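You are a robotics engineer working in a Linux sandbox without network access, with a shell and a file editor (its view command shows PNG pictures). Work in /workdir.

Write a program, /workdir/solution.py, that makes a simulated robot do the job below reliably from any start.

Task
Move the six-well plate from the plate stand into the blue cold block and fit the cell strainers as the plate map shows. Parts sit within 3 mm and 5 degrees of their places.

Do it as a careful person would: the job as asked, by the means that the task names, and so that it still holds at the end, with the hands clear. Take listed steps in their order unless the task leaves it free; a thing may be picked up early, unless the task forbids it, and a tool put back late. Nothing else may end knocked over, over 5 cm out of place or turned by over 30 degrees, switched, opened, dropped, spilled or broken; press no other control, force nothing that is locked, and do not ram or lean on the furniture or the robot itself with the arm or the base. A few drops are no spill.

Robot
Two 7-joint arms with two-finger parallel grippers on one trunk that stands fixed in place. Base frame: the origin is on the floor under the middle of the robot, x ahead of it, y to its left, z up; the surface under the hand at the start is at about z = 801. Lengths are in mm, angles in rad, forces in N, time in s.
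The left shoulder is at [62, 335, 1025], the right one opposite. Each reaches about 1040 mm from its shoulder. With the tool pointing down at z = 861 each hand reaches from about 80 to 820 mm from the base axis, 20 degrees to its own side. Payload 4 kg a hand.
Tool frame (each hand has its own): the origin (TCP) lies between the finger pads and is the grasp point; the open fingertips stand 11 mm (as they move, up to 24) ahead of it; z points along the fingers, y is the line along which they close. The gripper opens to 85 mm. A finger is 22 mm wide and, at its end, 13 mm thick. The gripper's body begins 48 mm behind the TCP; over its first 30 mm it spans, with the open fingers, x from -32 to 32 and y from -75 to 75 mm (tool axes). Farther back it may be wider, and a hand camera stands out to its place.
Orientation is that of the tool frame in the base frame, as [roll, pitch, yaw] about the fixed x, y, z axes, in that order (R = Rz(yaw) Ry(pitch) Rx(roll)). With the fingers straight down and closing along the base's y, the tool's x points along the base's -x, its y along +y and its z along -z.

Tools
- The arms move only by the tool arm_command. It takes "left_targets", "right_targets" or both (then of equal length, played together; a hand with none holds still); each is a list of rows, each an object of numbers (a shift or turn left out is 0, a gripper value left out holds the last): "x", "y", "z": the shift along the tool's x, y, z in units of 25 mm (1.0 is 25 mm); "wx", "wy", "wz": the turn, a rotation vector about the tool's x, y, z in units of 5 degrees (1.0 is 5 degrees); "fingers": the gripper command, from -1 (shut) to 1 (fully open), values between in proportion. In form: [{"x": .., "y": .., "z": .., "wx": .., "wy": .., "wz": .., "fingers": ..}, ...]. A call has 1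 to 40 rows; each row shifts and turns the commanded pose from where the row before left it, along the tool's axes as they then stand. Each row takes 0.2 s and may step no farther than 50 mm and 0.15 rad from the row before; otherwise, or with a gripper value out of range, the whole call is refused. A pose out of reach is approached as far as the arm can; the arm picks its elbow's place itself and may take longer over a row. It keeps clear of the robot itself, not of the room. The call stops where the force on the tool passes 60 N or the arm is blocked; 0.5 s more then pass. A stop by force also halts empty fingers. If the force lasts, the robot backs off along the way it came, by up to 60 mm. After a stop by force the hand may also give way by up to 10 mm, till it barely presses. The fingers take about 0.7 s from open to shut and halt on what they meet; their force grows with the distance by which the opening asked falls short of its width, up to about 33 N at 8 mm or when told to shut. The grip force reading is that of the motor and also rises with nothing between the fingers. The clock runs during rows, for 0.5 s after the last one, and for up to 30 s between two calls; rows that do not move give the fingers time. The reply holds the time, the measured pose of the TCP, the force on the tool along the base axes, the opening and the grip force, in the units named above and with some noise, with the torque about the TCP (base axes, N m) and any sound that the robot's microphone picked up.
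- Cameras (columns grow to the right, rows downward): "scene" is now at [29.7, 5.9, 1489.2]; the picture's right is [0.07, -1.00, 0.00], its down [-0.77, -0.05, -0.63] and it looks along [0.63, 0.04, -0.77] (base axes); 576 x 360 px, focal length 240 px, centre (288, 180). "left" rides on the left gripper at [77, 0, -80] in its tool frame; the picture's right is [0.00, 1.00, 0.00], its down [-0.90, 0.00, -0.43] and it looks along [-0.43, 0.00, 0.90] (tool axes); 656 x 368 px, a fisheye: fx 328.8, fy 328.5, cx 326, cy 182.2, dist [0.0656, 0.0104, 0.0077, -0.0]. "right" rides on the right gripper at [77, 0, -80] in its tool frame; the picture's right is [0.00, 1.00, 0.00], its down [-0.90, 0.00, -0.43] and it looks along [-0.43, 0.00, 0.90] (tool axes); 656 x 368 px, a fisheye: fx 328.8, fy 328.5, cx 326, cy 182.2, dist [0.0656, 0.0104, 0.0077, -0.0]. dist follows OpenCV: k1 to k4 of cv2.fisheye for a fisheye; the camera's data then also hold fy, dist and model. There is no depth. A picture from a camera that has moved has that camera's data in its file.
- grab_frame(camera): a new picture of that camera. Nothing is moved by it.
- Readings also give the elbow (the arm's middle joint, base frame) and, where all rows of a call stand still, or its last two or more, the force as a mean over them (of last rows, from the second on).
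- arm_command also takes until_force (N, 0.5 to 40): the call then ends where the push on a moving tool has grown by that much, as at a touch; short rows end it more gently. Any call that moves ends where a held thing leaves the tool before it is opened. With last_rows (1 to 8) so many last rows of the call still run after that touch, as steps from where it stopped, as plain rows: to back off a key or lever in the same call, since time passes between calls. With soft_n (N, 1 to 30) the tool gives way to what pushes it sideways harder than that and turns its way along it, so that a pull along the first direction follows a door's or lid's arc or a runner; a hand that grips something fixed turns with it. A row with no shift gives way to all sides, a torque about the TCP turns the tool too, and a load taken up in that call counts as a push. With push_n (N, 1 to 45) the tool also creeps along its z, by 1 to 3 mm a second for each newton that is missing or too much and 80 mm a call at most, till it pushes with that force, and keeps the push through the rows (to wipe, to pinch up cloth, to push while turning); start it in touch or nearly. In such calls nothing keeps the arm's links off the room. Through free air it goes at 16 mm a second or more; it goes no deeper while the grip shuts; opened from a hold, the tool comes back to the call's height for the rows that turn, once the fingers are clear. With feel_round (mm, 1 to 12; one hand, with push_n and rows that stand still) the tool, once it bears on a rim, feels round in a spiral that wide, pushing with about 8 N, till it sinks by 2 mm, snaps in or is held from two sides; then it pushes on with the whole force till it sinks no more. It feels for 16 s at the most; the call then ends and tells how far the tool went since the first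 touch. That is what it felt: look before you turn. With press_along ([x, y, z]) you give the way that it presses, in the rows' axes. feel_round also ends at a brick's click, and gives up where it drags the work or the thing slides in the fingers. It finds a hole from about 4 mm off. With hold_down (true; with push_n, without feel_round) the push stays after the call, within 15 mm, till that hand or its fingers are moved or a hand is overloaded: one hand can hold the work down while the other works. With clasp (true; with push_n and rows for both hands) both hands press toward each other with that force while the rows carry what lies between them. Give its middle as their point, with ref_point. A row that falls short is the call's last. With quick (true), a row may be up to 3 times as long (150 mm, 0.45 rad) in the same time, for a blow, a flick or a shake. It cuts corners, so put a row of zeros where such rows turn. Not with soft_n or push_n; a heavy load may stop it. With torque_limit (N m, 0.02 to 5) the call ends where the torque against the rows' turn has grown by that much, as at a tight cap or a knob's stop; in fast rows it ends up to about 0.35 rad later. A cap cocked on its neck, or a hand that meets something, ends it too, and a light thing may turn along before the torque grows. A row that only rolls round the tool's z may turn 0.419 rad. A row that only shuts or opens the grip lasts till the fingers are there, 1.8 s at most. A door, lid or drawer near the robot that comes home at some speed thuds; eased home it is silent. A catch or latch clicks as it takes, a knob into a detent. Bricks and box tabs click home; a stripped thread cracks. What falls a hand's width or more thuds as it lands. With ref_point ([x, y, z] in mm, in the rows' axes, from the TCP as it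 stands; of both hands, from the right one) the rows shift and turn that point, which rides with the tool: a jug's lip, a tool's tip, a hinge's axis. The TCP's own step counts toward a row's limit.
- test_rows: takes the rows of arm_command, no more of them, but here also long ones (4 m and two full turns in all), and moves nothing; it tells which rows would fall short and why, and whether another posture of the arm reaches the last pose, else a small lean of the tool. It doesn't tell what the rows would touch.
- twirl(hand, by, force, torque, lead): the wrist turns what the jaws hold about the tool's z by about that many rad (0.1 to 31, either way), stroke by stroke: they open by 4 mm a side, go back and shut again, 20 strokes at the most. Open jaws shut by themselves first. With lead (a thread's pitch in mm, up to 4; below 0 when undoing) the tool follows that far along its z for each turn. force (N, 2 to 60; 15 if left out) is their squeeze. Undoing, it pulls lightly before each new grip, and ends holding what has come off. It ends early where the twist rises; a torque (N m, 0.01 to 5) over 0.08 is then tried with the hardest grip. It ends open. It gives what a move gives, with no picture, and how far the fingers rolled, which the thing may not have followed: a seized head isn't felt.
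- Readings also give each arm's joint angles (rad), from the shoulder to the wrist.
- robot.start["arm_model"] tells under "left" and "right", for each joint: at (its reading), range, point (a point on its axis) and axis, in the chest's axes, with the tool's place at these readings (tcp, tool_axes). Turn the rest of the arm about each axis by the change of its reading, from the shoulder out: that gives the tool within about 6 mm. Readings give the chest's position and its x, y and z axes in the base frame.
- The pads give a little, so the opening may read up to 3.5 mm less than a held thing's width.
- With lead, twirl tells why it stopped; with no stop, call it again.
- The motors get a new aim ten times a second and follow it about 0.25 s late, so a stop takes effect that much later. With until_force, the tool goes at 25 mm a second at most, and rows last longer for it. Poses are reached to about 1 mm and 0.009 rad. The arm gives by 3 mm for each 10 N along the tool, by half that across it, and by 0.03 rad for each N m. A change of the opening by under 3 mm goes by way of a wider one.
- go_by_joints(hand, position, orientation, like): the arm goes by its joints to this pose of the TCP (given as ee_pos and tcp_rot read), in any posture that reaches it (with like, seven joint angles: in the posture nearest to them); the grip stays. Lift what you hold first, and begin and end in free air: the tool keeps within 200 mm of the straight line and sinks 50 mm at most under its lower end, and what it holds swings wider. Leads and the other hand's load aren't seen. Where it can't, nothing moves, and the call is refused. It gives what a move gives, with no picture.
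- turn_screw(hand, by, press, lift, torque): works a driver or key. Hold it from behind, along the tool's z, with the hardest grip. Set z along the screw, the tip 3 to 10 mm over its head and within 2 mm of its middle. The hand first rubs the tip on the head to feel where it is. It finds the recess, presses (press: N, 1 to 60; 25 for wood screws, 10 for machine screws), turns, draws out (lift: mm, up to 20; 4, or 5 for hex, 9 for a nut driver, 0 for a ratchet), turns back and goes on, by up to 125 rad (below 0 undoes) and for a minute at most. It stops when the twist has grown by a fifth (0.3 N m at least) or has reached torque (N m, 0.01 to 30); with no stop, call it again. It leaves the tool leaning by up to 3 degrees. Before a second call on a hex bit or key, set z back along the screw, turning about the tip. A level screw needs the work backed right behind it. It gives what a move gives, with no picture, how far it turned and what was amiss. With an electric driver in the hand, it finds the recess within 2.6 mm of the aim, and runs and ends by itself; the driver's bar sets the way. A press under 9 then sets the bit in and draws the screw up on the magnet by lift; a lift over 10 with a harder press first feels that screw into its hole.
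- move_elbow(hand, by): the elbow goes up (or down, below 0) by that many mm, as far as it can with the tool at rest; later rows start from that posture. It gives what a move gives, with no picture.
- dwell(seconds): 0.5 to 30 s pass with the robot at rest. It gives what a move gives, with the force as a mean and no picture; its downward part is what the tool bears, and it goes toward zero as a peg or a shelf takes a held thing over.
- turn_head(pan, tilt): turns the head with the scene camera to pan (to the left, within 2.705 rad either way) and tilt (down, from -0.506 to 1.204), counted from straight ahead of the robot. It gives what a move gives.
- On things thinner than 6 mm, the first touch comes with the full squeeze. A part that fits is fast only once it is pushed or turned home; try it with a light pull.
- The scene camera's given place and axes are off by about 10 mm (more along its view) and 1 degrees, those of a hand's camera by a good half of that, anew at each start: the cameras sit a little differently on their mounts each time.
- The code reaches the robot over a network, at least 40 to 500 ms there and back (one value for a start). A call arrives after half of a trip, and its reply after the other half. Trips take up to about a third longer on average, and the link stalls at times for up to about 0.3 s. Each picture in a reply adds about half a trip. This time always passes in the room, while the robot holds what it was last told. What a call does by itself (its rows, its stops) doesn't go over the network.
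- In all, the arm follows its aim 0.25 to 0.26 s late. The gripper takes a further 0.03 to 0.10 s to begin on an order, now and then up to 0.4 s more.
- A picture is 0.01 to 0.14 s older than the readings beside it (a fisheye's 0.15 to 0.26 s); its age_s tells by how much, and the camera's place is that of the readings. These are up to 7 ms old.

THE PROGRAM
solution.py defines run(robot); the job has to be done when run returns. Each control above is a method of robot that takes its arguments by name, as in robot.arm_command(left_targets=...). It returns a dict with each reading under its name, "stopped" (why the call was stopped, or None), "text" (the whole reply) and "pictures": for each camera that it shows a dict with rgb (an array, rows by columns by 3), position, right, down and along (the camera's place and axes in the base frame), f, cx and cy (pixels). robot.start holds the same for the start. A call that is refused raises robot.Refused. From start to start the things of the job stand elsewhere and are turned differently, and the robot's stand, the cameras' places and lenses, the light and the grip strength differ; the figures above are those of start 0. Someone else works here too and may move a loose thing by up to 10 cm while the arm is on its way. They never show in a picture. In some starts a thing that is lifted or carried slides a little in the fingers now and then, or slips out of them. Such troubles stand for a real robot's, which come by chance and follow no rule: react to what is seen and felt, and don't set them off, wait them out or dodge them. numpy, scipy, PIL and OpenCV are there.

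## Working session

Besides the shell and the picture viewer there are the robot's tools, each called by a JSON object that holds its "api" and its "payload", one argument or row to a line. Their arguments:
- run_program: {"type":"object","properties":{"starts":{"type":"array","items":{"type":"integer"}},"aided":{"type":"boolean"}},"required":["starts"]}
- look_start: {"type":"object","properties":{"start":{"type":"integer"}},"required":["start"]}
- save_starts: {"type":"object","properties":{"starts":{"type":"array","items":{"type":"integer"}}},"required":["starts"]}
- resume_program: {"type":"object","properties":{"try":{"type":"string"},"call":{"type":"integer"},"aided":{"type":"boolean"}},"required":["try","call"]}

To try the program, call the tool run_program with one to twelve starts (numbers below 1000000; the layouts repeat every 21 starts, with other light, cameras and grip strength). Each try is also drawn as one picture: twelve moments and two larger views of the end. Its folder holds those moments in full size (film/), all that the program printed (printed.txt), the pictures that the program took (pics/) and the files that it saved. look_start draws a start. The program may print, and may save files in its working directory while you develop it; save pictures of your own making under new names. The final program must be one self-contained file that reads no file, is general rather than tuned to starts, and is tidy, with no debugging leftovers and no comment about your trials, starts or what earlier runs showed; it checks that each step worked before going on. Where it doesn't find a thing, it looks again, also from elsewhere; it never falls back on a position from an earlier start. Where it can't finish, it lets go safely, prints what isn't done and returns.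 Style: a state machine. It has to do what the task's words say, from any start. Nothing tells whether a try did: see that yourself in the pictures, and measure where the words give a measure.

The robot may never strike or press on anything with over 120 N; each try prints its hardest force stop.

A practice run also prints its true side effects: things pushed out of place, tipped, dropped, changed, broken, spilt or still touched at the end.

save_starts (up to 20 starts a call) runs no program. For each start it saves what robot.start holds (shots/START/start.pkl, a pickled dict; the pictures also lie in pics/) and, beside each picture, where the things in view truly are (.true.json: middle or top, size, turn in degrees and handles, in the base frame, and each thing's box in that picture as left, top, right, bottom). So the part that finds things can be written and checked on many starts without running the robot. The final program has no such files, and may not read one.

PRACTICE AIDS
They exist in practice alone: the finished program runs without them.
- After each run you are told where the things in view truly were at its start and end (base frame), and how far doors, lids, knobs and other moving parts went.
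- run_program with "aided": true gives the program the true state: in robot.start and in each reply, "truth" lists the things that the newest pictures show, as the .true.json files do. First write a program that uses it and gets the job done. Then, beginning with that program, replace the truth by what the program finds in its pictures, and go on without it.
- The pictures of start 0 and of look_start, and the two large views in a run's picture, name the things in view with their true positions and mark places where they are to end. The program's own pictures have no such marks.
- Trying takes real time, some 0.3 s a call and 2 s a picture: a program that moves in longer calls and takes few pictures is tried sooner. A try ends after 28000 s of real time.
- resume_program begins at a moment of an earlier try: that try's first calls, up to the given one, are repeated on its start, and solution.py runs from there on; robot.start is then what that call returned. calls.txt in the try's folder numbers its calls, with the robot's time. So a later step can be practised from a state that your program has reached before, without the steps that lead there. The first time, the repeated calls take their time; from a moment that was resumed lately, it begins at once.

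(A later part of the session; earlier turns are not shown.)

View /workdir/pics/z.png

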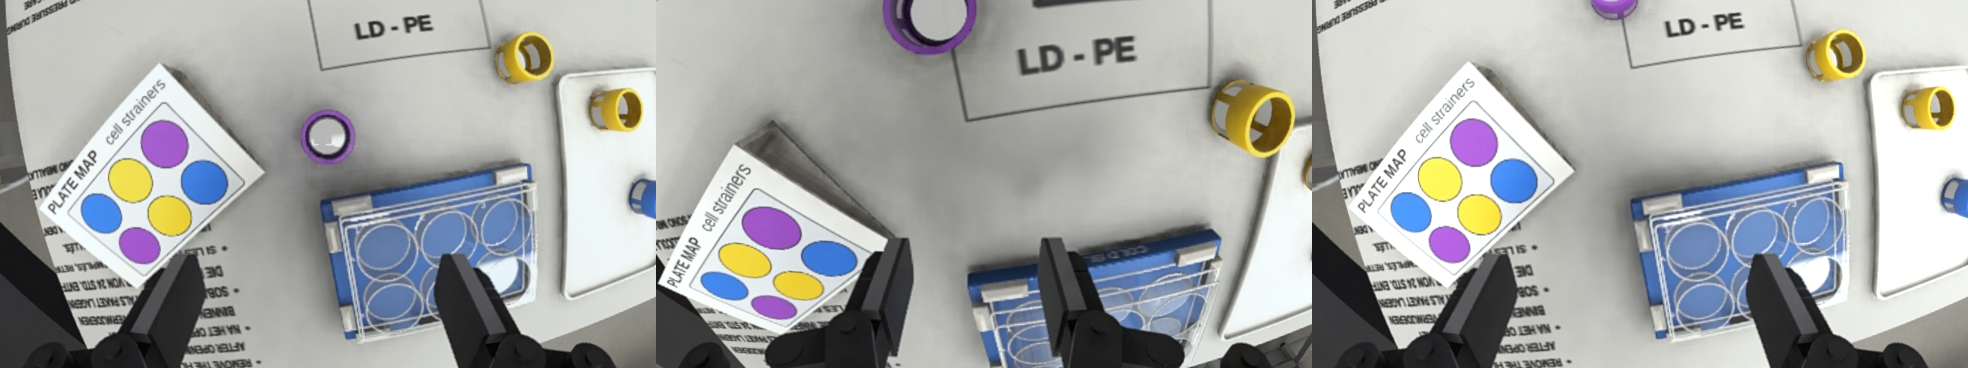

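```bash
cd /workdir; ls; ls runs; wc -l src/*; cat src/a_geometry.py src/b_view.py
```

```text
dev
ov.py
pics
runs
shots
solution.py
src
start0
002_start1
004_start0
005_start0
005_start14
005_start4
005_start8
006_start12
006_start14
006_start4
007_start1
007_start10
007_start19
007_start6
008_start21
008_start22
009_start23
009_start24
009_start25
009_start26
009_start27
009_start28
009_start29
009_start30
   89 src/a_geometry.py
  236 src/b_view.py
   77 src/c_things.py
   85 src/d_strainers.py
  176 src/e_arm.py
  438 src/f_job.py
 1101 total
"""Moves the six-well plate from its stand into the cold block and fits the cell strainers as the plate map shows.

The left hand carries the plate and the right hand the strainers. Each thing is found by fitting its outline to
pictures, and is looked at again just before it is taken or set down. Lengths are in mm and angles in rad; a pose is
a 4 x 4 matrix in the base frame.
"""
import itertools
import math
from collections import Counter, namedtuple

import cv2
import numpy as np
from scipy.optimize import least_squares
from scipy.spatial.transform import Rotation

# ---------------------------------------------------------------------------------------------------- dimensions

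BENCH_Z = 800.0
UP = np.array([0.0, 0.0, 1.0])
HUES = {'blue': 219.0, 'yellow': 48.0, 'purple': 280.0}

# The origin of each part is the middle of its top; x runs along its short side, away from the robot.
BLOCK_HALF = (52.0, 74.0)
BLOCK_HEIGHT = 15.0
PLATE_HALF = (42.2, 63.4)
PLATE_HEIGHT = 20.3
STAND_HEIGHT = 248.0
WELL_PITCH = 39.1
STRAINER_RADIUS = 15.5
STRAINER_HEIGHT = 29.0

# ------------------------------------------------------------------------------------------------------ geometry


def frame(position=(0, 0, 0), rotation=np.eye(3)):
    pose = np.eye(4)
    pose[:3, :3], pose[:3, 3] = rotation, position
    return pose


def shift(x=0.0, y=0.0, z=0.0):
    return frame((x, y, z))


def turn(x=0.0, y=0.0, z=0.0):
    return frame(rotation=Rotation.from_rotvec([x, y, z]).as_matrix())


def level(position, yaw):
    return frame(position) @ turn(z=yaw)


def inverse(pose):
    return np.linalg.inv(pose)


def carry(pose, points):
    return np.asarray(points, float) @ pose[:3, :3].T + pose[:3, 3]


def spot(pose):
    return pose[:3, 3]


def yaw_of(pose):
    return math.atan2(pose[1, 0], pose[0, 0])


def tilt_of(pose):
    return math.acos(np.clip(pose[2, 2], -1, 1))


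def wrap(angle, period=2 * math.pi):
    return (angle + period / 2) % period - period / 2


def apart(a, b):
    """The level distance between two poses."""
    return float(np.linalg.norm(a[:2, 3] - b[:2, 3]))


def grid(*axes):
    return np.array(list(itertools.product(*axes)), float)


def span(half, step):
    count = round(half / step)
    return step * np.arange(-count, count + 1)


# ------------------------------------------------------------------------------------------------------ pictures


def sample(image, pixels):
    pixels = np.asarray(pixels, np.float32)
    rows = pixels.reshape(len(pixels), -1, 2)
    values = cv2.remap(image, rows, None, cv2.INTER_CUBIC, borderMode=cv2.BORDER_REPLICATE)
    return values.reshape(pixels.shape[:-1])


def blur(image, sigma):
    return cv2.GaussianBlur(image, (0, 0), sigma)


class View:
    """A picture, balanced so that the bench is about 1 in each colour, with its camera's pose and lens."""

    def __init__(self, picture, pose):
        self.pose = pose
        self.focal = np.array([picture['f'], picture.get('fy', picture['f'])], float)
        self.centre = np.array([picture['cx'], picture['cy']], float)
        self.fisheye = picture['dist'] if picture.get('model') == 'fisheye' else None
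        rgb = np.asarray(picture['rgb'], np.float32)
        high, low = rgb.max(2), rgb.min(2)
        neutral = (high - low < 0.3 * high) & (high >= np.percentile(high, 40)) & (high < 250)
        rgb = rgb / (np.median(rgb[neutral], axis=0) if neutral.sum() > 500 else np.float32(220))
        self.grey = rgb.mean(2)
        self.hue, saturation, self.value = cv2.split(cv2.cvtColor(rgb, cv2.COLOR_RGB2HSV))
        self.chroma = saturation * self.value
        self.clear = np.zeros(self.grey.shape, np.uint8)
        self.clear[3:-3, 3:-3] = 1

    def _bend(self, angle):
        return 1 + sum(k * angle ** (2 * n + 2) for n, k in enumerate(self.fisheye))

    def project(self, points):
        local = (np.asarray(points, float) - spot(self.pose)) @ self.pose[:3, :3]
        if self.fisheye is None:
            scale = 1 / np.maximum(local[..., 2], 1.0)
        else:
            radius = np.maximum(np.hypot(local[..., 0], local[..., 1]), 1e-9)
            angle = np.arctan2(radius, local[..., 2])
            scale = angle * self._bend(angle) / radius
        return np.clip(local[..., :2] * scale[..., None] * self.focal + self.centre, -5000, 5000)

    def on_plane(self, pixels, z):
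        """Where the rays through these pixels meet the level z."""
        flat = (np.asarray(pixels, float) - self.centre) / self.focal
        if self.fisheye is not None:
            angle = radius = np.maximum(np.linalg.norm(flat, axis=-1, keepdims=True), 1e-9)
            for _ in range(12):
                angle = radius / self._bend(angle)
            flat = flat * np.tan(angle) / radius
        rays = flat @ self.pose[:3, :2].T + self.pose[:3, 2]
        return spot(self.pose) + rays * (z - self.pose[2, 3]) / np.minimum(rays[..., 2:], -1e-3)

    def shows(self, pixels):
        column, row = np.moveaxis(np.rint(pixels).astype(int), -1, 0)
        height, width = self.clear.shape
        return self.clear[np.clip(row, 0, height - 1), np.clip(column, 0, width - 1)] > 0

    def cover(self, points):
        """The mask of the picture's part that a convex body with these corners covers."""
        mask = np.zeros_like(self.clear)
        cv2.fillConvexPoly(mask, cv2.convexHull(np.rint(self.project(points)).astype(np.int32)), 1)
        return mask > 0

    def tint(self, colour):
        """How strongly each pixel has this colour."""
        near = np.clip(2 - np.abs(wrap(self.hue - HUES[colour], 360)) / 18, 0, 1)
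        return (self.chroma * near / (0.35 + 0.65 * self.value)).astype(np.float32)

    def plan(self, image, middle, half, step):
        """The image as seen from above on the level of middle (x by rows, y by columns), and those points."""
        offsets = span(half, step)
        points = np.stack(np.broadcast_arrays(offsets[:, None], offsets[None, :], 0.0), -1) + middle
        pixels = self.project(points)
        return sample(image, pixels) * self.shows(pixels), points


def steps(image, sigma=0.8):
    """A response to edges at which the image rises along the given normals."""
    down, right = np.gradient(blur(image, sigma))
    return lambda pixels, normals: sample(right, pixels) * normals[..., 0] + sample(down, pixels) * normals[..., 1]


def thin_lines(view):
    return blur(view.grey, 0.7) - blur(view.grey, 2.5)


def ridges(image):
    """A response to the bright lines of an image of thin lines."""
    return lambda pixels, normals: sample(image, pixels)

# ---------------------------------------------------------------------------------------------- fitting outlines


# An outline has a row for each of its points: the point, its tangent and the way in which the image rises there.
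Fit = namedtuple('Fit', 'pose support')


def line(start, end, rise, count):
    along = np.subtract(end, start) / math.dist(start, end)
    return np.array([[point, along, rise] for point in np.linspace(start, end, count)])


def arc(radius, z, angles, outward=1, middle=(0, 0)):
    out = np.column_stack([np.cos(angles), np.sin(angles), np.zeros(len(angles))])
    return np.stack([radius * out + (*middle, z), np.cross(UP, out), outward * out], 1)


def rectangle(half_x, half_y, z, part=0.85, count=14):
    sides = []
    for s in (1, -1):
        sides.append(line((s * half_x, -part * half_y, z), (s * half_x, part * half_y, z), (-s, 0, 0), count))
        sides.append(line((-part * half_x, s * half_y, z), (part * half_x, s * half_y, z), (0, -s, 0), count))
    return np.vstack(sides)


def trace(view, outline, pose):
    """The outline's pixels and its normals in the picture."""
    points = outline[:, 0]
    pixels, ahead, aside = (view.project(carry(pose, points + 0.3 * way)) for way in (0, outline[:, 1], outline[:, 2]))
    normals = (ahead - pixels)[:, ::-1] * (1, -1)
    normals /= np.linalg.norm(normals, axis=1, keepdims=True) + 1e-9
    return pixels, normals * np.where(((aside - pixels) * normals).sum(1) < 0, -1, 1)[:, None]


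def outline_for(view, shape, pose):
    return shape(carry(inverse(pose), spot(view.pose)))


def search(view, response, shape, poses, offsets, strong):
    """Shifts each pose along its own axes by the offset at which its outline shows best; gives the best pose first."""
    found = []
    for pose in poses:
        outline = outline_for(view, shape, pose)
        _, normals = trace(view, outline, pose)
        pixels = view.project(carry(pose, outline[:, :1] + offsets))
        scores = (np.tanh(response(pixels, normals[:, None]) / strong) * view.shows(pixels)).mean(0)
        found.append(Fit(pose @ frame(offsets[scores.argmax()]), scores.max()))
    return [each.pose for each in sorted(found, key=lambda each: -each.support)]


def best_of(fits):
    return max(fits, key=lambda each: each.support)


def marks(view, response, outline, pose, reach, floor):
    """For the outline's points in view: the points, their normals and the strongest edge within reach of each."""
    pixels, normals = trace(view, outline, pose)
    offsets = span(reach, 0.25)
    profiles = response(pixels[:, None] + normals[:, None] * offsets[:, None], normals[:, None])
    peak = profiles.argmax(1)
    shown = view.shows(pixels)
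    found = shown & (peak > 0) & (peak < len(offsets) - 1) & (profiles.max(1) > floor)
    return outline[found, 0], normals[found], (pixels + normals * offsets[peak, None])[found], shown.sum()


def fit(looks, shape, guess, spread, reaches, floor):
    """Fits a shape to pairs of view and response. Spread says how far the guess may be off along and about its axes.

    The support is the share of the points in view that end on an edge.
    """
    def moved(change):
        change = change * spread
        return guess @ frame(change[:3]) @ turn(*change[3:])

    def misses(change, found):
        pose = moved(change)
        return np.concatenate([((view.project(carry(pose, points)) - edges) * normals).sum(1)
                               for (view, _), (points, normals, edges, _) in zip(looks, found)])

    def costs(change, found):
        scaled = misses(change, found) / 0.5
        return np.concatenate([np.sign(scaled) * np.sqrt(np.log1p(scaled ** 2)), change])

    change = np.zeros(6)
    for reach in reaches:
        pose = moved(change)
        found = [marks(view, response, outline_for(view, shape, pose), pose, reach, floor) for view, response in looks]
        change = least_squares(costs, change, args=(found,), max_nfev=25).x
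    in_view = max(sum(shown for *_, shown in found), 0.3 * len(looks) * len(outline_for(looks[0][0], shape, guess)))
    return Fit(moved(change), float((np.abs(misses(change, found)) < 1.0).sum() / in_view))

# ---------------------------------------------------------------------------------------------- the hand cameras


def finger_edges():
    """Edges of the fully open fingers in the tool frame."""
    y = 42.6
    edges = np.vstack([
        line((11, y + 2, 7.34), (11, y + 6, 7.34), (0, 0, 1), 4),
        line((7, y, 10.76), (-6, y, 10.76), (0, 0, 1), 8),
        line((-11, y, 3), (-11, y, -17), (-1, 0, 0), 10),
        line((11, y + 6.49, 6), (11, y + 6.49, 2.5), (0, 1, 0), 3),
        line((11, y + 1.41, 4), (11, y + 1.41, -24), (0, 1, 0), 8),
        line((11, y + 6.49, -6), (11, y + 6.49, -24), (0, -1, 0), 6),
        line((11, y + 2.5, -26.74), (11, y + 6, -26.74), (0, 0, 1), 3)])
    return np.vstack([edges, edges * (1, -1, 1)])


NOMINAL_MOUNT = shift(77, 0, -80) @ turn(y=-math.radians(25.5)) @ turn(z=math.pi / 2)


def find_mount(pictures):
    """The camera's pose in the tool frame, from pictures of the fully open fingers."""
    views = [View(picture, np.eye(4)) for picture in pictures]
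    edges = finger_edges() @ NOMINAL_MOUNT[:3, :3]
    edges[:, 0] += spot(inverse(NOMINAL_MOUNT))
    mean = np.mean([np.sqrt(view.grey) for view in views], axis=0)
    guess = search(views[0], steps(mean, 1.5), lambda eye: edges,
                   [shift(z=z) @ turn(z=roll) for z in span(26, 2) for roll in span(0.016, 0.016)],
                   grid(span(12, 0.6), span(12, 0.6), [0]), 0.02)[0]
    found = fit([(view, steps(view.grey)) for view in views], lambda eye: edges, guess,
                (5, 5, 5, 0.02, 0.02, 0.02), (4, 3, 2, 2), 0.008)
    return Fit(NOMINAL_MOUNT @ inverse(found.pose), found.support)


def fingertip(width):
    """How far the fingertips stand ahead of the TCP at this opening."""
    return math.sqrt(57.15 ** 2 - (width / 2 - 5) ** 2) - 32.1


def hand_view(picture, tool, mount, width):
    view = View(picture, tool @ mount)
    tip = fingertip(width)
    for side in (1, -1):
        pad = grid((-11.5, 11.5), side * (width / 2 + np.array([0, 8])), (tip, tip - 40))
        links = grid((-14, 14), side * (width / 2 + np.array([4, 40])), (tip - 34, tip - 55))
        back = grid((-8, 8), side * (width / 2 + np.array([4, 15])), (tip - 4, tip - 40))
        for body in (pad, links, back):
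            view.clear[view.cover(carry(tool, body))] = 0
    return view
```

```bash
cd /workdir; cat src/c_things.py src/d_strainers.py
```

```text
# ------------------------------------------------------------------------------------------- the block and plate


WELLS = [(row, column) for row in (1, -1) for column in (1, 0, -1)]


def well_offset(well):
    """Rows count from near (-1) to far (1), columns from right (-1) to left (1)."""
    return np.array([well[0] * WELL_PITCH / 2, well[1] * WELL_PITCH, 0.0])


def circle(count):
    return np.arange(count) * 2 * math.pi / count


def block_edges(eye):
    """The block's silhouette between its corner guides: the lower edge of a side that faces the eye, else the upper."""
    edges = rectangle(*BLOCK_HALF, -2.0, 0.95, 40)
    along = np.abs((edges[:, 0] * edges[:, 1]).sum(1)) - edges[:, 1] @ (*BLOCK_HALF, 0)
    edges = edges[(along > -7) | (along < -36)]
    edges[((eye - edges[:, 0]) * edges[:, 2]).sum(1) < 0, 0, 2] = -9.0
    return edges


PLATE_TOP = np.vstack([arc(18.0, 0, circle(24), middle=well_offset(well)[:2]) for well in WELLS]
                      + [rectangle(40.1, 61.2, -0.3)])
PLATE_LINES = np.vstack([PLATE_TOP, rectangle(42.1, 63.5, -8.3), rectangle(42.2, 63.3, -19.7)]
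                        + [arc(17.35, -17, circle(12), middle=well_offset(well)[:2]) for well in WELLS])


def match_plan(view, image, middle, half, step, paint, yaws):
    """The level pose round middle at which a pattern, painted as a function of x and y, fits the image best."""
    plan, points = view.plan(image, middle, half + 96, step)
    offsets = span(96, step)
    cells = np.stack(np.broadcast_arrays(offsets[:, None], offsets[None, :], 0.0), -1)
    best = Fit(level(middle, yaws[0]), -math.inf)
    for yaw in yaws:
        local = carry(turn(z=-yaw), cells)
        pattern = paint(local[..., 0], local[..., 1]).astype(np.float32)
        scores = cv2.matchTemplate(plan, pattern / pattern[pattern > 0].sum(), cv2.TM_CCORR)
        _, score, _, (column, row) = cv2.minMaxLoc(scores)
        if score > best.support:
            best = Fit(level(points[row + len(offsets) // 2, column + len(offsets) // 2], yaw), score)
    return best


def paint_block(x, y):
    outside = np.maximum(np.abs(x) - BLOCK_HALF[0], np.abs(y) - BLOCK_HALF[1])
    return np.select([outside < -12, outside < 0, outside < 8], [0.25, 1.0, -2.0], 0.0)


def paint_plate(x, y):
    rims = np.min([np.abs(np.hypot(x - a, y - b) - 18) for a, b, _ in map(well_offset, WELLS)], axis=0)
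    gap = np.minimum(rims, np.abs(np.maximum(np.abs(x) - 40.1, np.abs(y) - 61.2)))
    return np.exp(-gap ** 2 / 3)


def sight_block(view, middle, half, yaws):
    blue = np.clip(view.tint('blue') / 0.3, 0, 1)
    return match_plan(view, blue, middle, half, 2.5, paint_block, yaws)


def fit_block(views, guess, rise=0.3):
    return fit([(view, steps(view.tint('blue'))) for view in views], block_edges, guess,
               (8, 8, rise, 1e-4, 1e-4, 0.1), (12, 6, 3, 2), 0.03)


def sight_plate(view, middle, half, yaws):
    lines = np.clip(thin_lines(view) / 0.06, -1, 1)
    return match_plan(view, lines, middle, half, 1.25, paint_plate, yaws)


def fit_plate(views, guess, spread, reaches=(4, 3, 2, 1.5)):
    return fit([(view, ridges(thin_lines(view))) for view in views], lambda eye: PLATE_LINES, guess, spread,
               reaches, 0.02)


# ----------------------------------------------------------------------------------------- the strainers and map


Strainer = namedtuple('Strainer', 'colour pose')
PlateMap = namedtuple('PlateMap', 'pose colours')

# The circles at which a strainer's coloured frame ends: radius, level, and to which side the frame lies in both.
STRAINER_CIRCLES = [(15.6, -0.35, -1, -1), (12.9, 0.1, 1, -1), (15.5, -13.5, -1, 1), (14.0, -13.3, 1, 1),
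                    (15.6, -25.8, -1, 1), (12.0, -27.5, 1, 1)]
STRAINER_BODY = np.vstack([arc(STRAINER_RADIUS + 1, z, circle(12))[:, 0] for z in (1, -STRAINER_HEIGHT)])


def meets_frame(eye, points):
    """Whether the rays from the eye through these points end on a strainer's coloured frame."""
    ways = (points - eye) / np.linalg.norm(points - eye, axis=1, keepdims=True)
    along = points[:, None] + ways[:, None] * span(42, 0.6)[:, None]
    radius, z = np.hypot(along[..., 0], along[..., 1]), along[..., 2]
    rings = [(13, 15.5, -3, 0), (14, 15.5, -13.4, 0), (12, 15.5, -25.8, -24.5), (12, 13.5, -29, -25)]
    coloured = np.any([(radius > r0) & (radius < r1) & (z > z0) & (z < z1) for r0, r1, z0, z1 in rings], axis=0)
    floor = (radius < 12) & (z > -29) & (z < -27.5)
    return coloured[np.arange(len(points)), (coloured | floor).argmax(1)]


def strainer_edges(eye):
    """The edges between a strainer's colour and anything else, as seen from the eye."""
    edges = np.vstack([arc(radius, z, circle(36), out) + [[0, 0, 0], [0, 0, 0], [0, 0, up]]
                       for radius, z, out, up in STRAINER_CIRCLES])
    edges = edges[meets_frame(eye, edges[:, 0] + 0.4 * edges[:, 2]) & ~meets_frame(eye, edges[:, 0] - 0.6 * edges[:, 2])]
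    distance = math.hypot(eye[0], eye[1])
    if distance > 2 * STRAINER_RADIUS:
        flanks = math.atan2(eye[1], eye[0]) + math.acos(STRAINER_RADIUS / distance) * np.array([1, -1])
        edges = np.vstack([edges] + [line(point - 2 * UP, point - 12 * UP, inward, 4)
                                     for point, _, inward in arc(STRAINER_RADIUS, 0, flanks, -1)])
    return edges


def fit_strainer(views, colour, guesses, offsets, spread):
    """Searches the newest view round the guesses, then fits the best of them to all views."""
    looks = [(view, steps(view.tint(colour))) for view in views]
    likely = search(views[-1], looks[-1][1], strainer_edges, guesses, offsets, 0.1)[:4]
    return best_of(fit(looks, strainer_edges, guess, spread, (4, 3, 2), 0.03) for guess in likely)


def middle_of(strainer_pose):
    return carry(strainer_pose, (0, 0, -STRAINER_HEIGHT / 2))


Blob = namedtuple('Blob', 'colour middle diameter solidity')


def blobs(view, z, ignored=False):
    """The patches of the strainers' colours, measured as if they lay on the level z."""
    for colour in HUES:
        mask = ((blur(view.tint(colour), 0.7) > 0.28) & (view.clear > 0) & ~np.asarray(ignored)).astype(np.uint8)
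        count, labels, stats, _ = cv2.connectedComponentsWithStats(mask)
        for label in np.flatnonzero(stats[1:, cv2.CC_STAT_AREA] > 25) + 1:
            hull = cv2.convexHull(cv2.findNonZero((labels == label).astype(np.uint8)))
            moments = cv2.moments(view.on_plane(hull, z)[..., :2].astype(np.float32))
            if moments['m00'] > 1:
                middle = np.array([moments['m10'] / moments['m00'], moments['m01'] / moments['m00'], z])
                filled = cv2.contourArea(hull) + cv2.arcLength(hull, True) / 2
                yield Blob(colour, middle, 2 * math.sqrt(moments['m00'] / math.pi),
                           stats[label, cv2.CC_STAT_AREA] / filled)


def read_map(view, yaw):
    """The map's pose and its colour for each well, the map being read from the side on which yaw starts."""
    discs = [blob for blob in blobs(view, BENCH_Z + 16) if 15 < blob.diameter < 36 and blob.solidity > 0.85]
    ideal = np.array([(*well, 1) for well in WELLS], float)
    for first in discs:
        six = sorted(discs, key=lambda disc: math.dist(disc.middle, first.middle))[:6]
        if len(six) < 6:
            break
        middles = np.array([disc.middle for disc in six])
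        long_way = np.linalg.svd(middles - middles.mean(0))[2][0]
        pose = level(middles.mean(0), yaw + wrap(math.atan2(-long_way[0], long_way[1]) - yaw, math.pi))
        local = carry(inverse(pose), middles)
        rows = np.argsort(-local[:, 0]).reshape(2, 3)
        order = np.concatenate([row[np.argsort(-local[row, 1])] for row in rows])
        lattice = np.linalg.lstsq(ideal, local[order], rcond=None)[0]
        if np.abs(ideal @ lattice - local[order]).max() < 3.5 and 20 < lattice[1, 1] < 42 and 8 < lattice[0, 0] < 22:
            return PlateMap(pose, {well: six[index].colour for well, index in zip(WELLS, order)})
    return None
```

```bash
cd /workdir; cat src/e_arm.py; cat dev/hooks.py dev/build.sh
```

```text
# ------------------------------------------------------------------------------------------------------ the arms


class Setback(Exception):
    """A step did not work out; the job goes on from a fresh look."""


WRIST_LENGTH = 309.5
WRIST_REACH = (260.0, 720.0)
TRAVEL_Z = BENCH_Z + 95
OPEN = 85.0

Obstacle = namedtuple('Obstacle', 'pose half_x half_y radius')


def tool_pose(position, yaw, lean):
    """Fingers down, with the camera on the side of yaw and the fingers leaning toward that side."""
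    return level(position, yaw) @ turn(y=-lean) @ turn(x=math.pi)


def heading(tool):
    return math.atan2(tool[0, 1], -tool[1, 1])


def between(start, end, step):
    """Evenly spaced tool poses up to end. The heading never turns through the side of the robot."""
    swing = heading(end) - heading(start)
    rest = Rotation.from_matrix((inverse(turn(z=swing) @ start) @ end)[:3, :3]).as_rotvec()
    way = spot(end) - spot(start)
    count = max(1, math.ceil(np.linalg.norm(way) / step), math.ceil((abs(swing) + np.linalg.norm(rest)) / 0.13))
    return [frame(spot(start) + part * way, (turn(z=part * swing) @ start @ turn(*part * rest))[:3, :3])
            for part in np.arange(1, count + 1) / count]


def row_between(start, end):
    change = inverse(start) @ end
    numbers = np.concatenate([spot(change) / 25, Rotation.from_matrix(change[:3, :3]).as_rotvec() / math.radians(5)])
    return dict(zip(('x', 'y', 'z', 'wx', 'wy', 'wz'), map(float, numbers)))


def clearance(tool, width, obstacles):
    """How far the hand at this pose and opening stays from the obstacles, each of which ends at its pose's level."""
    sides = width / 2 + np.array([0, 6.5, 13])
    points = carry(tool, np.vstack([
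        grid(span(11, 5.5), [*sides, *-sides], fingertip(width) - np.arange(0, 45, 5)),
        grid(span(32, 16), span(75, 15), (-48, -78)),
        grid(span(48, 16), span(48, 16), (-110, -150)),
        grid((60, 80, 100), span(24, 12), (-62, -100))]))
    gaps = [points[:, 2].min() - BENCH_Z]
    for pose, half_x, half_y, radius in obstacles:
        local = carry(inverse(pose), points)
        beside = np.linalg.norm(np.maximum(np.abs(local[:, :2]) - (half_x, half_y), 0), axis=1) - radius
        gaps.append(np.maximum(beside, local[:, 2]).min())
    return min(gaps)


class Arm:
    """One arm with its gripper and camera. It keeps the commanded pose, from which each row steps on."""

    def __init__(self, robot, side):
        self.robot, self.side, self.reading = robot, side, robot.start
        self.outward = 1 if side == 'left' else -1
        self.shoulder = np.array([62.0, 335.0 * self.outward, 1025.0])
        self.aim = self.pose
        self.mount = NOMINAL_MOUNT
        self.hold = None

    @property
    def pose(self):
        rotation = Rotation.from_euler('xyz', self.reading[self.side + '_tcp_rot']).as_matrix()
        return frame(self.reading[self.side + '_ee_pos'], rotation)

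    @property
    def width(self):
        return self.reading[self.side + '_width']

    def bearing(self, point):
        return math.atan2(point[1] - self.shoulder[1], point[0] - self.shoulder[0])

    def wrist_offset(self, tool):
        return carry(tool, (0, 0, -WRIST_LENGTH)) - self.shoulder

    def reaches(self, tool):
        return WRIST_REACH[0] <= np.linalg.norm(self.wrist_offset(tool)) <= WRIST_REACH[1]

    def brought_in(self, tool):
        """The pose, shifted on its level just so far that the arm reaches it."""
        offset = self.wrist_offset(tool)
        length = np.clip(np.linalg.norm(offset), *WRIST_REACH)
        scale = math.sqrt(max(length ** 2 - offset[2] ** 2, 0)) / max(math.hypot(*offset[:2]), 1)
        return shift(*offset[:2] * (scale - 1)) @ tool

    def command(self, rows, **options):
        self.reading = self.robot.arm_command(**{self.side + '_targets': rows}, **options)

    def play(self, poses, step, width=None, **options):
        """Runs through the poses on straight lines; tells why it stopped early, or None."""
        path = [self.aim]
        for pose in poses:
            path += between(path[-1], pose, step)
        rows = [row_between(*pair) for pair in zip(path, path[1:])]
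        if width is not None:
            rows[0]['fingers'] = 2 * width / OPEN - 1
        for first in range(0, len(rows), 40):
            self.command(rows[first:first + 40], **options)
            if self.reading['stopped']:
                break
        error = inverse(path[-1]) @ self.pose
        arrived = np.linalg.norm(spot(error)) < 2.5 and Rotation.from_matrix(error[:3, :3]).magnitude() < 0.025
        self.aim = path[-1] if arrived and not self.reading['stopped'] else self.pose
        return self.reading['stopped']

    def go(self, *poses, width=None):
        step = 45 if self.hold is None else 28
        stopped = self.play(poses, step, width)
        if not stopped and self.aim is not poses[-1] and 2.5 <= math.dist(spot(self.pose), spot(poses[-1])) < 30:
            stopped = self.play(poses[-1:], step)
        if stopped:
            raise Setback(f'the {self.side} arm was stopped: {stopped}')
        if math.dist(spot(self.pose), spot(poses[-1])) > 12:
            raise Setback(f'the {self.side} arm fell short')

    def travel(self, pose, width=None, floor=TRAVEL_Z):
        """Goes up, across at no less than floor, and down."""
        ways = [shift(z=floor - end[2, 3]) @ end for end in (self.aim, pose) if end[2, 3] < floor - 1]
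        self.go(*ways, pose, width=width)

    def settle(self, pose):
        """Takes out what is left of the level error to a pose close by."""
        for _ in range(2):
            error = spot(pose)[:2] - spot(self.pose)[:2]
            if np.linalg.norm(error) > 0.5:
                self.go(shift(*error) @ self.aim)

    def rise(self, by):
        self.go(shift(z=by) @ self.aim)

    def lower(self, by, force):
        """Goes straight down until it touches; tells whether it was stopped."""
        return bool(self.play([shift(z=-by) @ self.aim], 5, until_force=force))

    def grip(self, width):
        self.command([{'fingers': 2 * width / OPEN - 1}])

    def release(self, width):
        self.hold = None
        self.grip(width)

    def stand_by(self):
        """Goes by its joints to an elbow-up posture at its own side, with the camera outward."""
        bearing = 0.0 if self.side == 'left' else -0.3
        pose = tool_pose((420, 300, 1150), 0, 0.3) if self.side == 'left' else tool_pose((420, -450, 1100), -0.3, 0.2)
        orientation = Rotation.from_matrix(pose[:3, :3]).as_euler('xyz').tolist()
        try:
            self.reading = self.robot.go_by_joints(hand=self.side, position=spot(pose).tolist(),
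                                                   orientation=orientation, like=[bearing, 0.3, 0, 1.5, 0, 1.2, 0])
        except self.robot.Refused as refusal:
            raise Setback(f'the {self.side} arm found no way to its side: {refusal}') from refusal
        self.aim = self.pose

    def picture(self):
        self.reading = self.robot.dwell(seconds=0.5)
        return self.robot.grab_frame(camera=self.side)['pictures'][self.side]

    def look(self):
        picture = self.picture()
        return hand_view(picture, self.pose, self.mount, self.width)

    def look_at(self, point, distance, yaw=None, lean=0.3):
        """Looks at a point from this distance. Without a yaw the hand keeps its attitude, as for a held thing."""
        attitude = frame(rotation=self.aim[:3, :3]) if yaw is None else tool_pose((0, 0, 0), yaw, lean)
        focus = carry(attitude @ self.mount @ turn(x=0.14), (0, 0, distance))
        self.travel(self.brought_in(frame(point - focus) @ attitude), width=OPEN if self.hold is None else None)
        return self.look()



# ---- development hooks
import builtins, time
_LOG = open('log.txt', 'a', buffering=1)
np.set_printoptions(suppress=True, precision=2, linewidth=250)
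def _f(x):
    if isinstance(x, Fit): return f'Fit({_f(x.pose)} s={x.support:.2f})'
    if isinstance(x, Blob): return f'{x.colour} {x.middle[:2].round()} d={x.diameter:.0f} sol={x.solidity:.2f}'
    if isinstance(x, np.ndarray) and x.shape == (4, 4): return f'{spot(x).round(1)} yaw {math.degrees(yaw_of(x)):.1f} tilt {math.degrees(tilt_of(x)):.1f}'
    if isinstance(x, (float, np.floating)): return f'{x:.2f}'
    if isinstance(x, (list, tuple)): return '(' + ', '.join(map(_f, x)) + ')'
    return str(x)
def dbg(*a): _LOG.write('    ' + ' '.join(map(_f, a)) + '\n')
def print(*a): _LOG.write(f'[{_N[0]}] ' + ' '.join(map(str, a)) + '\n')
def e6(p, t):
    d = inverse(t) @ p; return np.r_[spot(d), np.degrees(Rotation.from_matrix(d[:3, :3]).as_rotvec())].round(1)
def m6(m): return e6(m, NOMINAL_MOUNT)
_N = [0]
class _Spy:
    def __init__(s, r): s._r = r; s.start = r.start; s.Refused = r.Refused; s.seen = None; s.last = r.start
    def __getattr__(s, name):
        def call(**k):
            out = getattr(s._r, name)(**k); _N[0] += 1
            if 't' in out: s.last = out
            odd = [x for x in out if 'reach' in x or 'sound' in x or 'heard' in x]
            if odd or (out.get('stopped') and 'until_force' not in k): dbg('!!', _N[0], name, out.get('stopped'), [(x, out[x]) for x in odd])
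            if name == 'grab_frame':
                import pickle
                pickle.dump(dict(out, state={a: b for a, b in s.last.items() if a != 'pictures'}), open(f'p{_N[0]:03d}.pkl', 'wb'))
                dbg('pic', _N[0], k['camera'], 't', s.last['t'])
            return out
        return call
_run = run
def run(robot):
    t = time.process_time()
    try: _run(_Spy(robot))
    finally: dbg('cpu', time.process_time() - t)
#!/bin/bash
cd /workdir
if [ "$1" = final ]; then cat src/[a-z]_*.py | python dev/strip.py > solution.py; else cat src/[a-z]_*.py dev/hooks.py > solution.py; fi
python -m py_compile solution.py && rm -rf __pycache__ && wc -l solution.py
```

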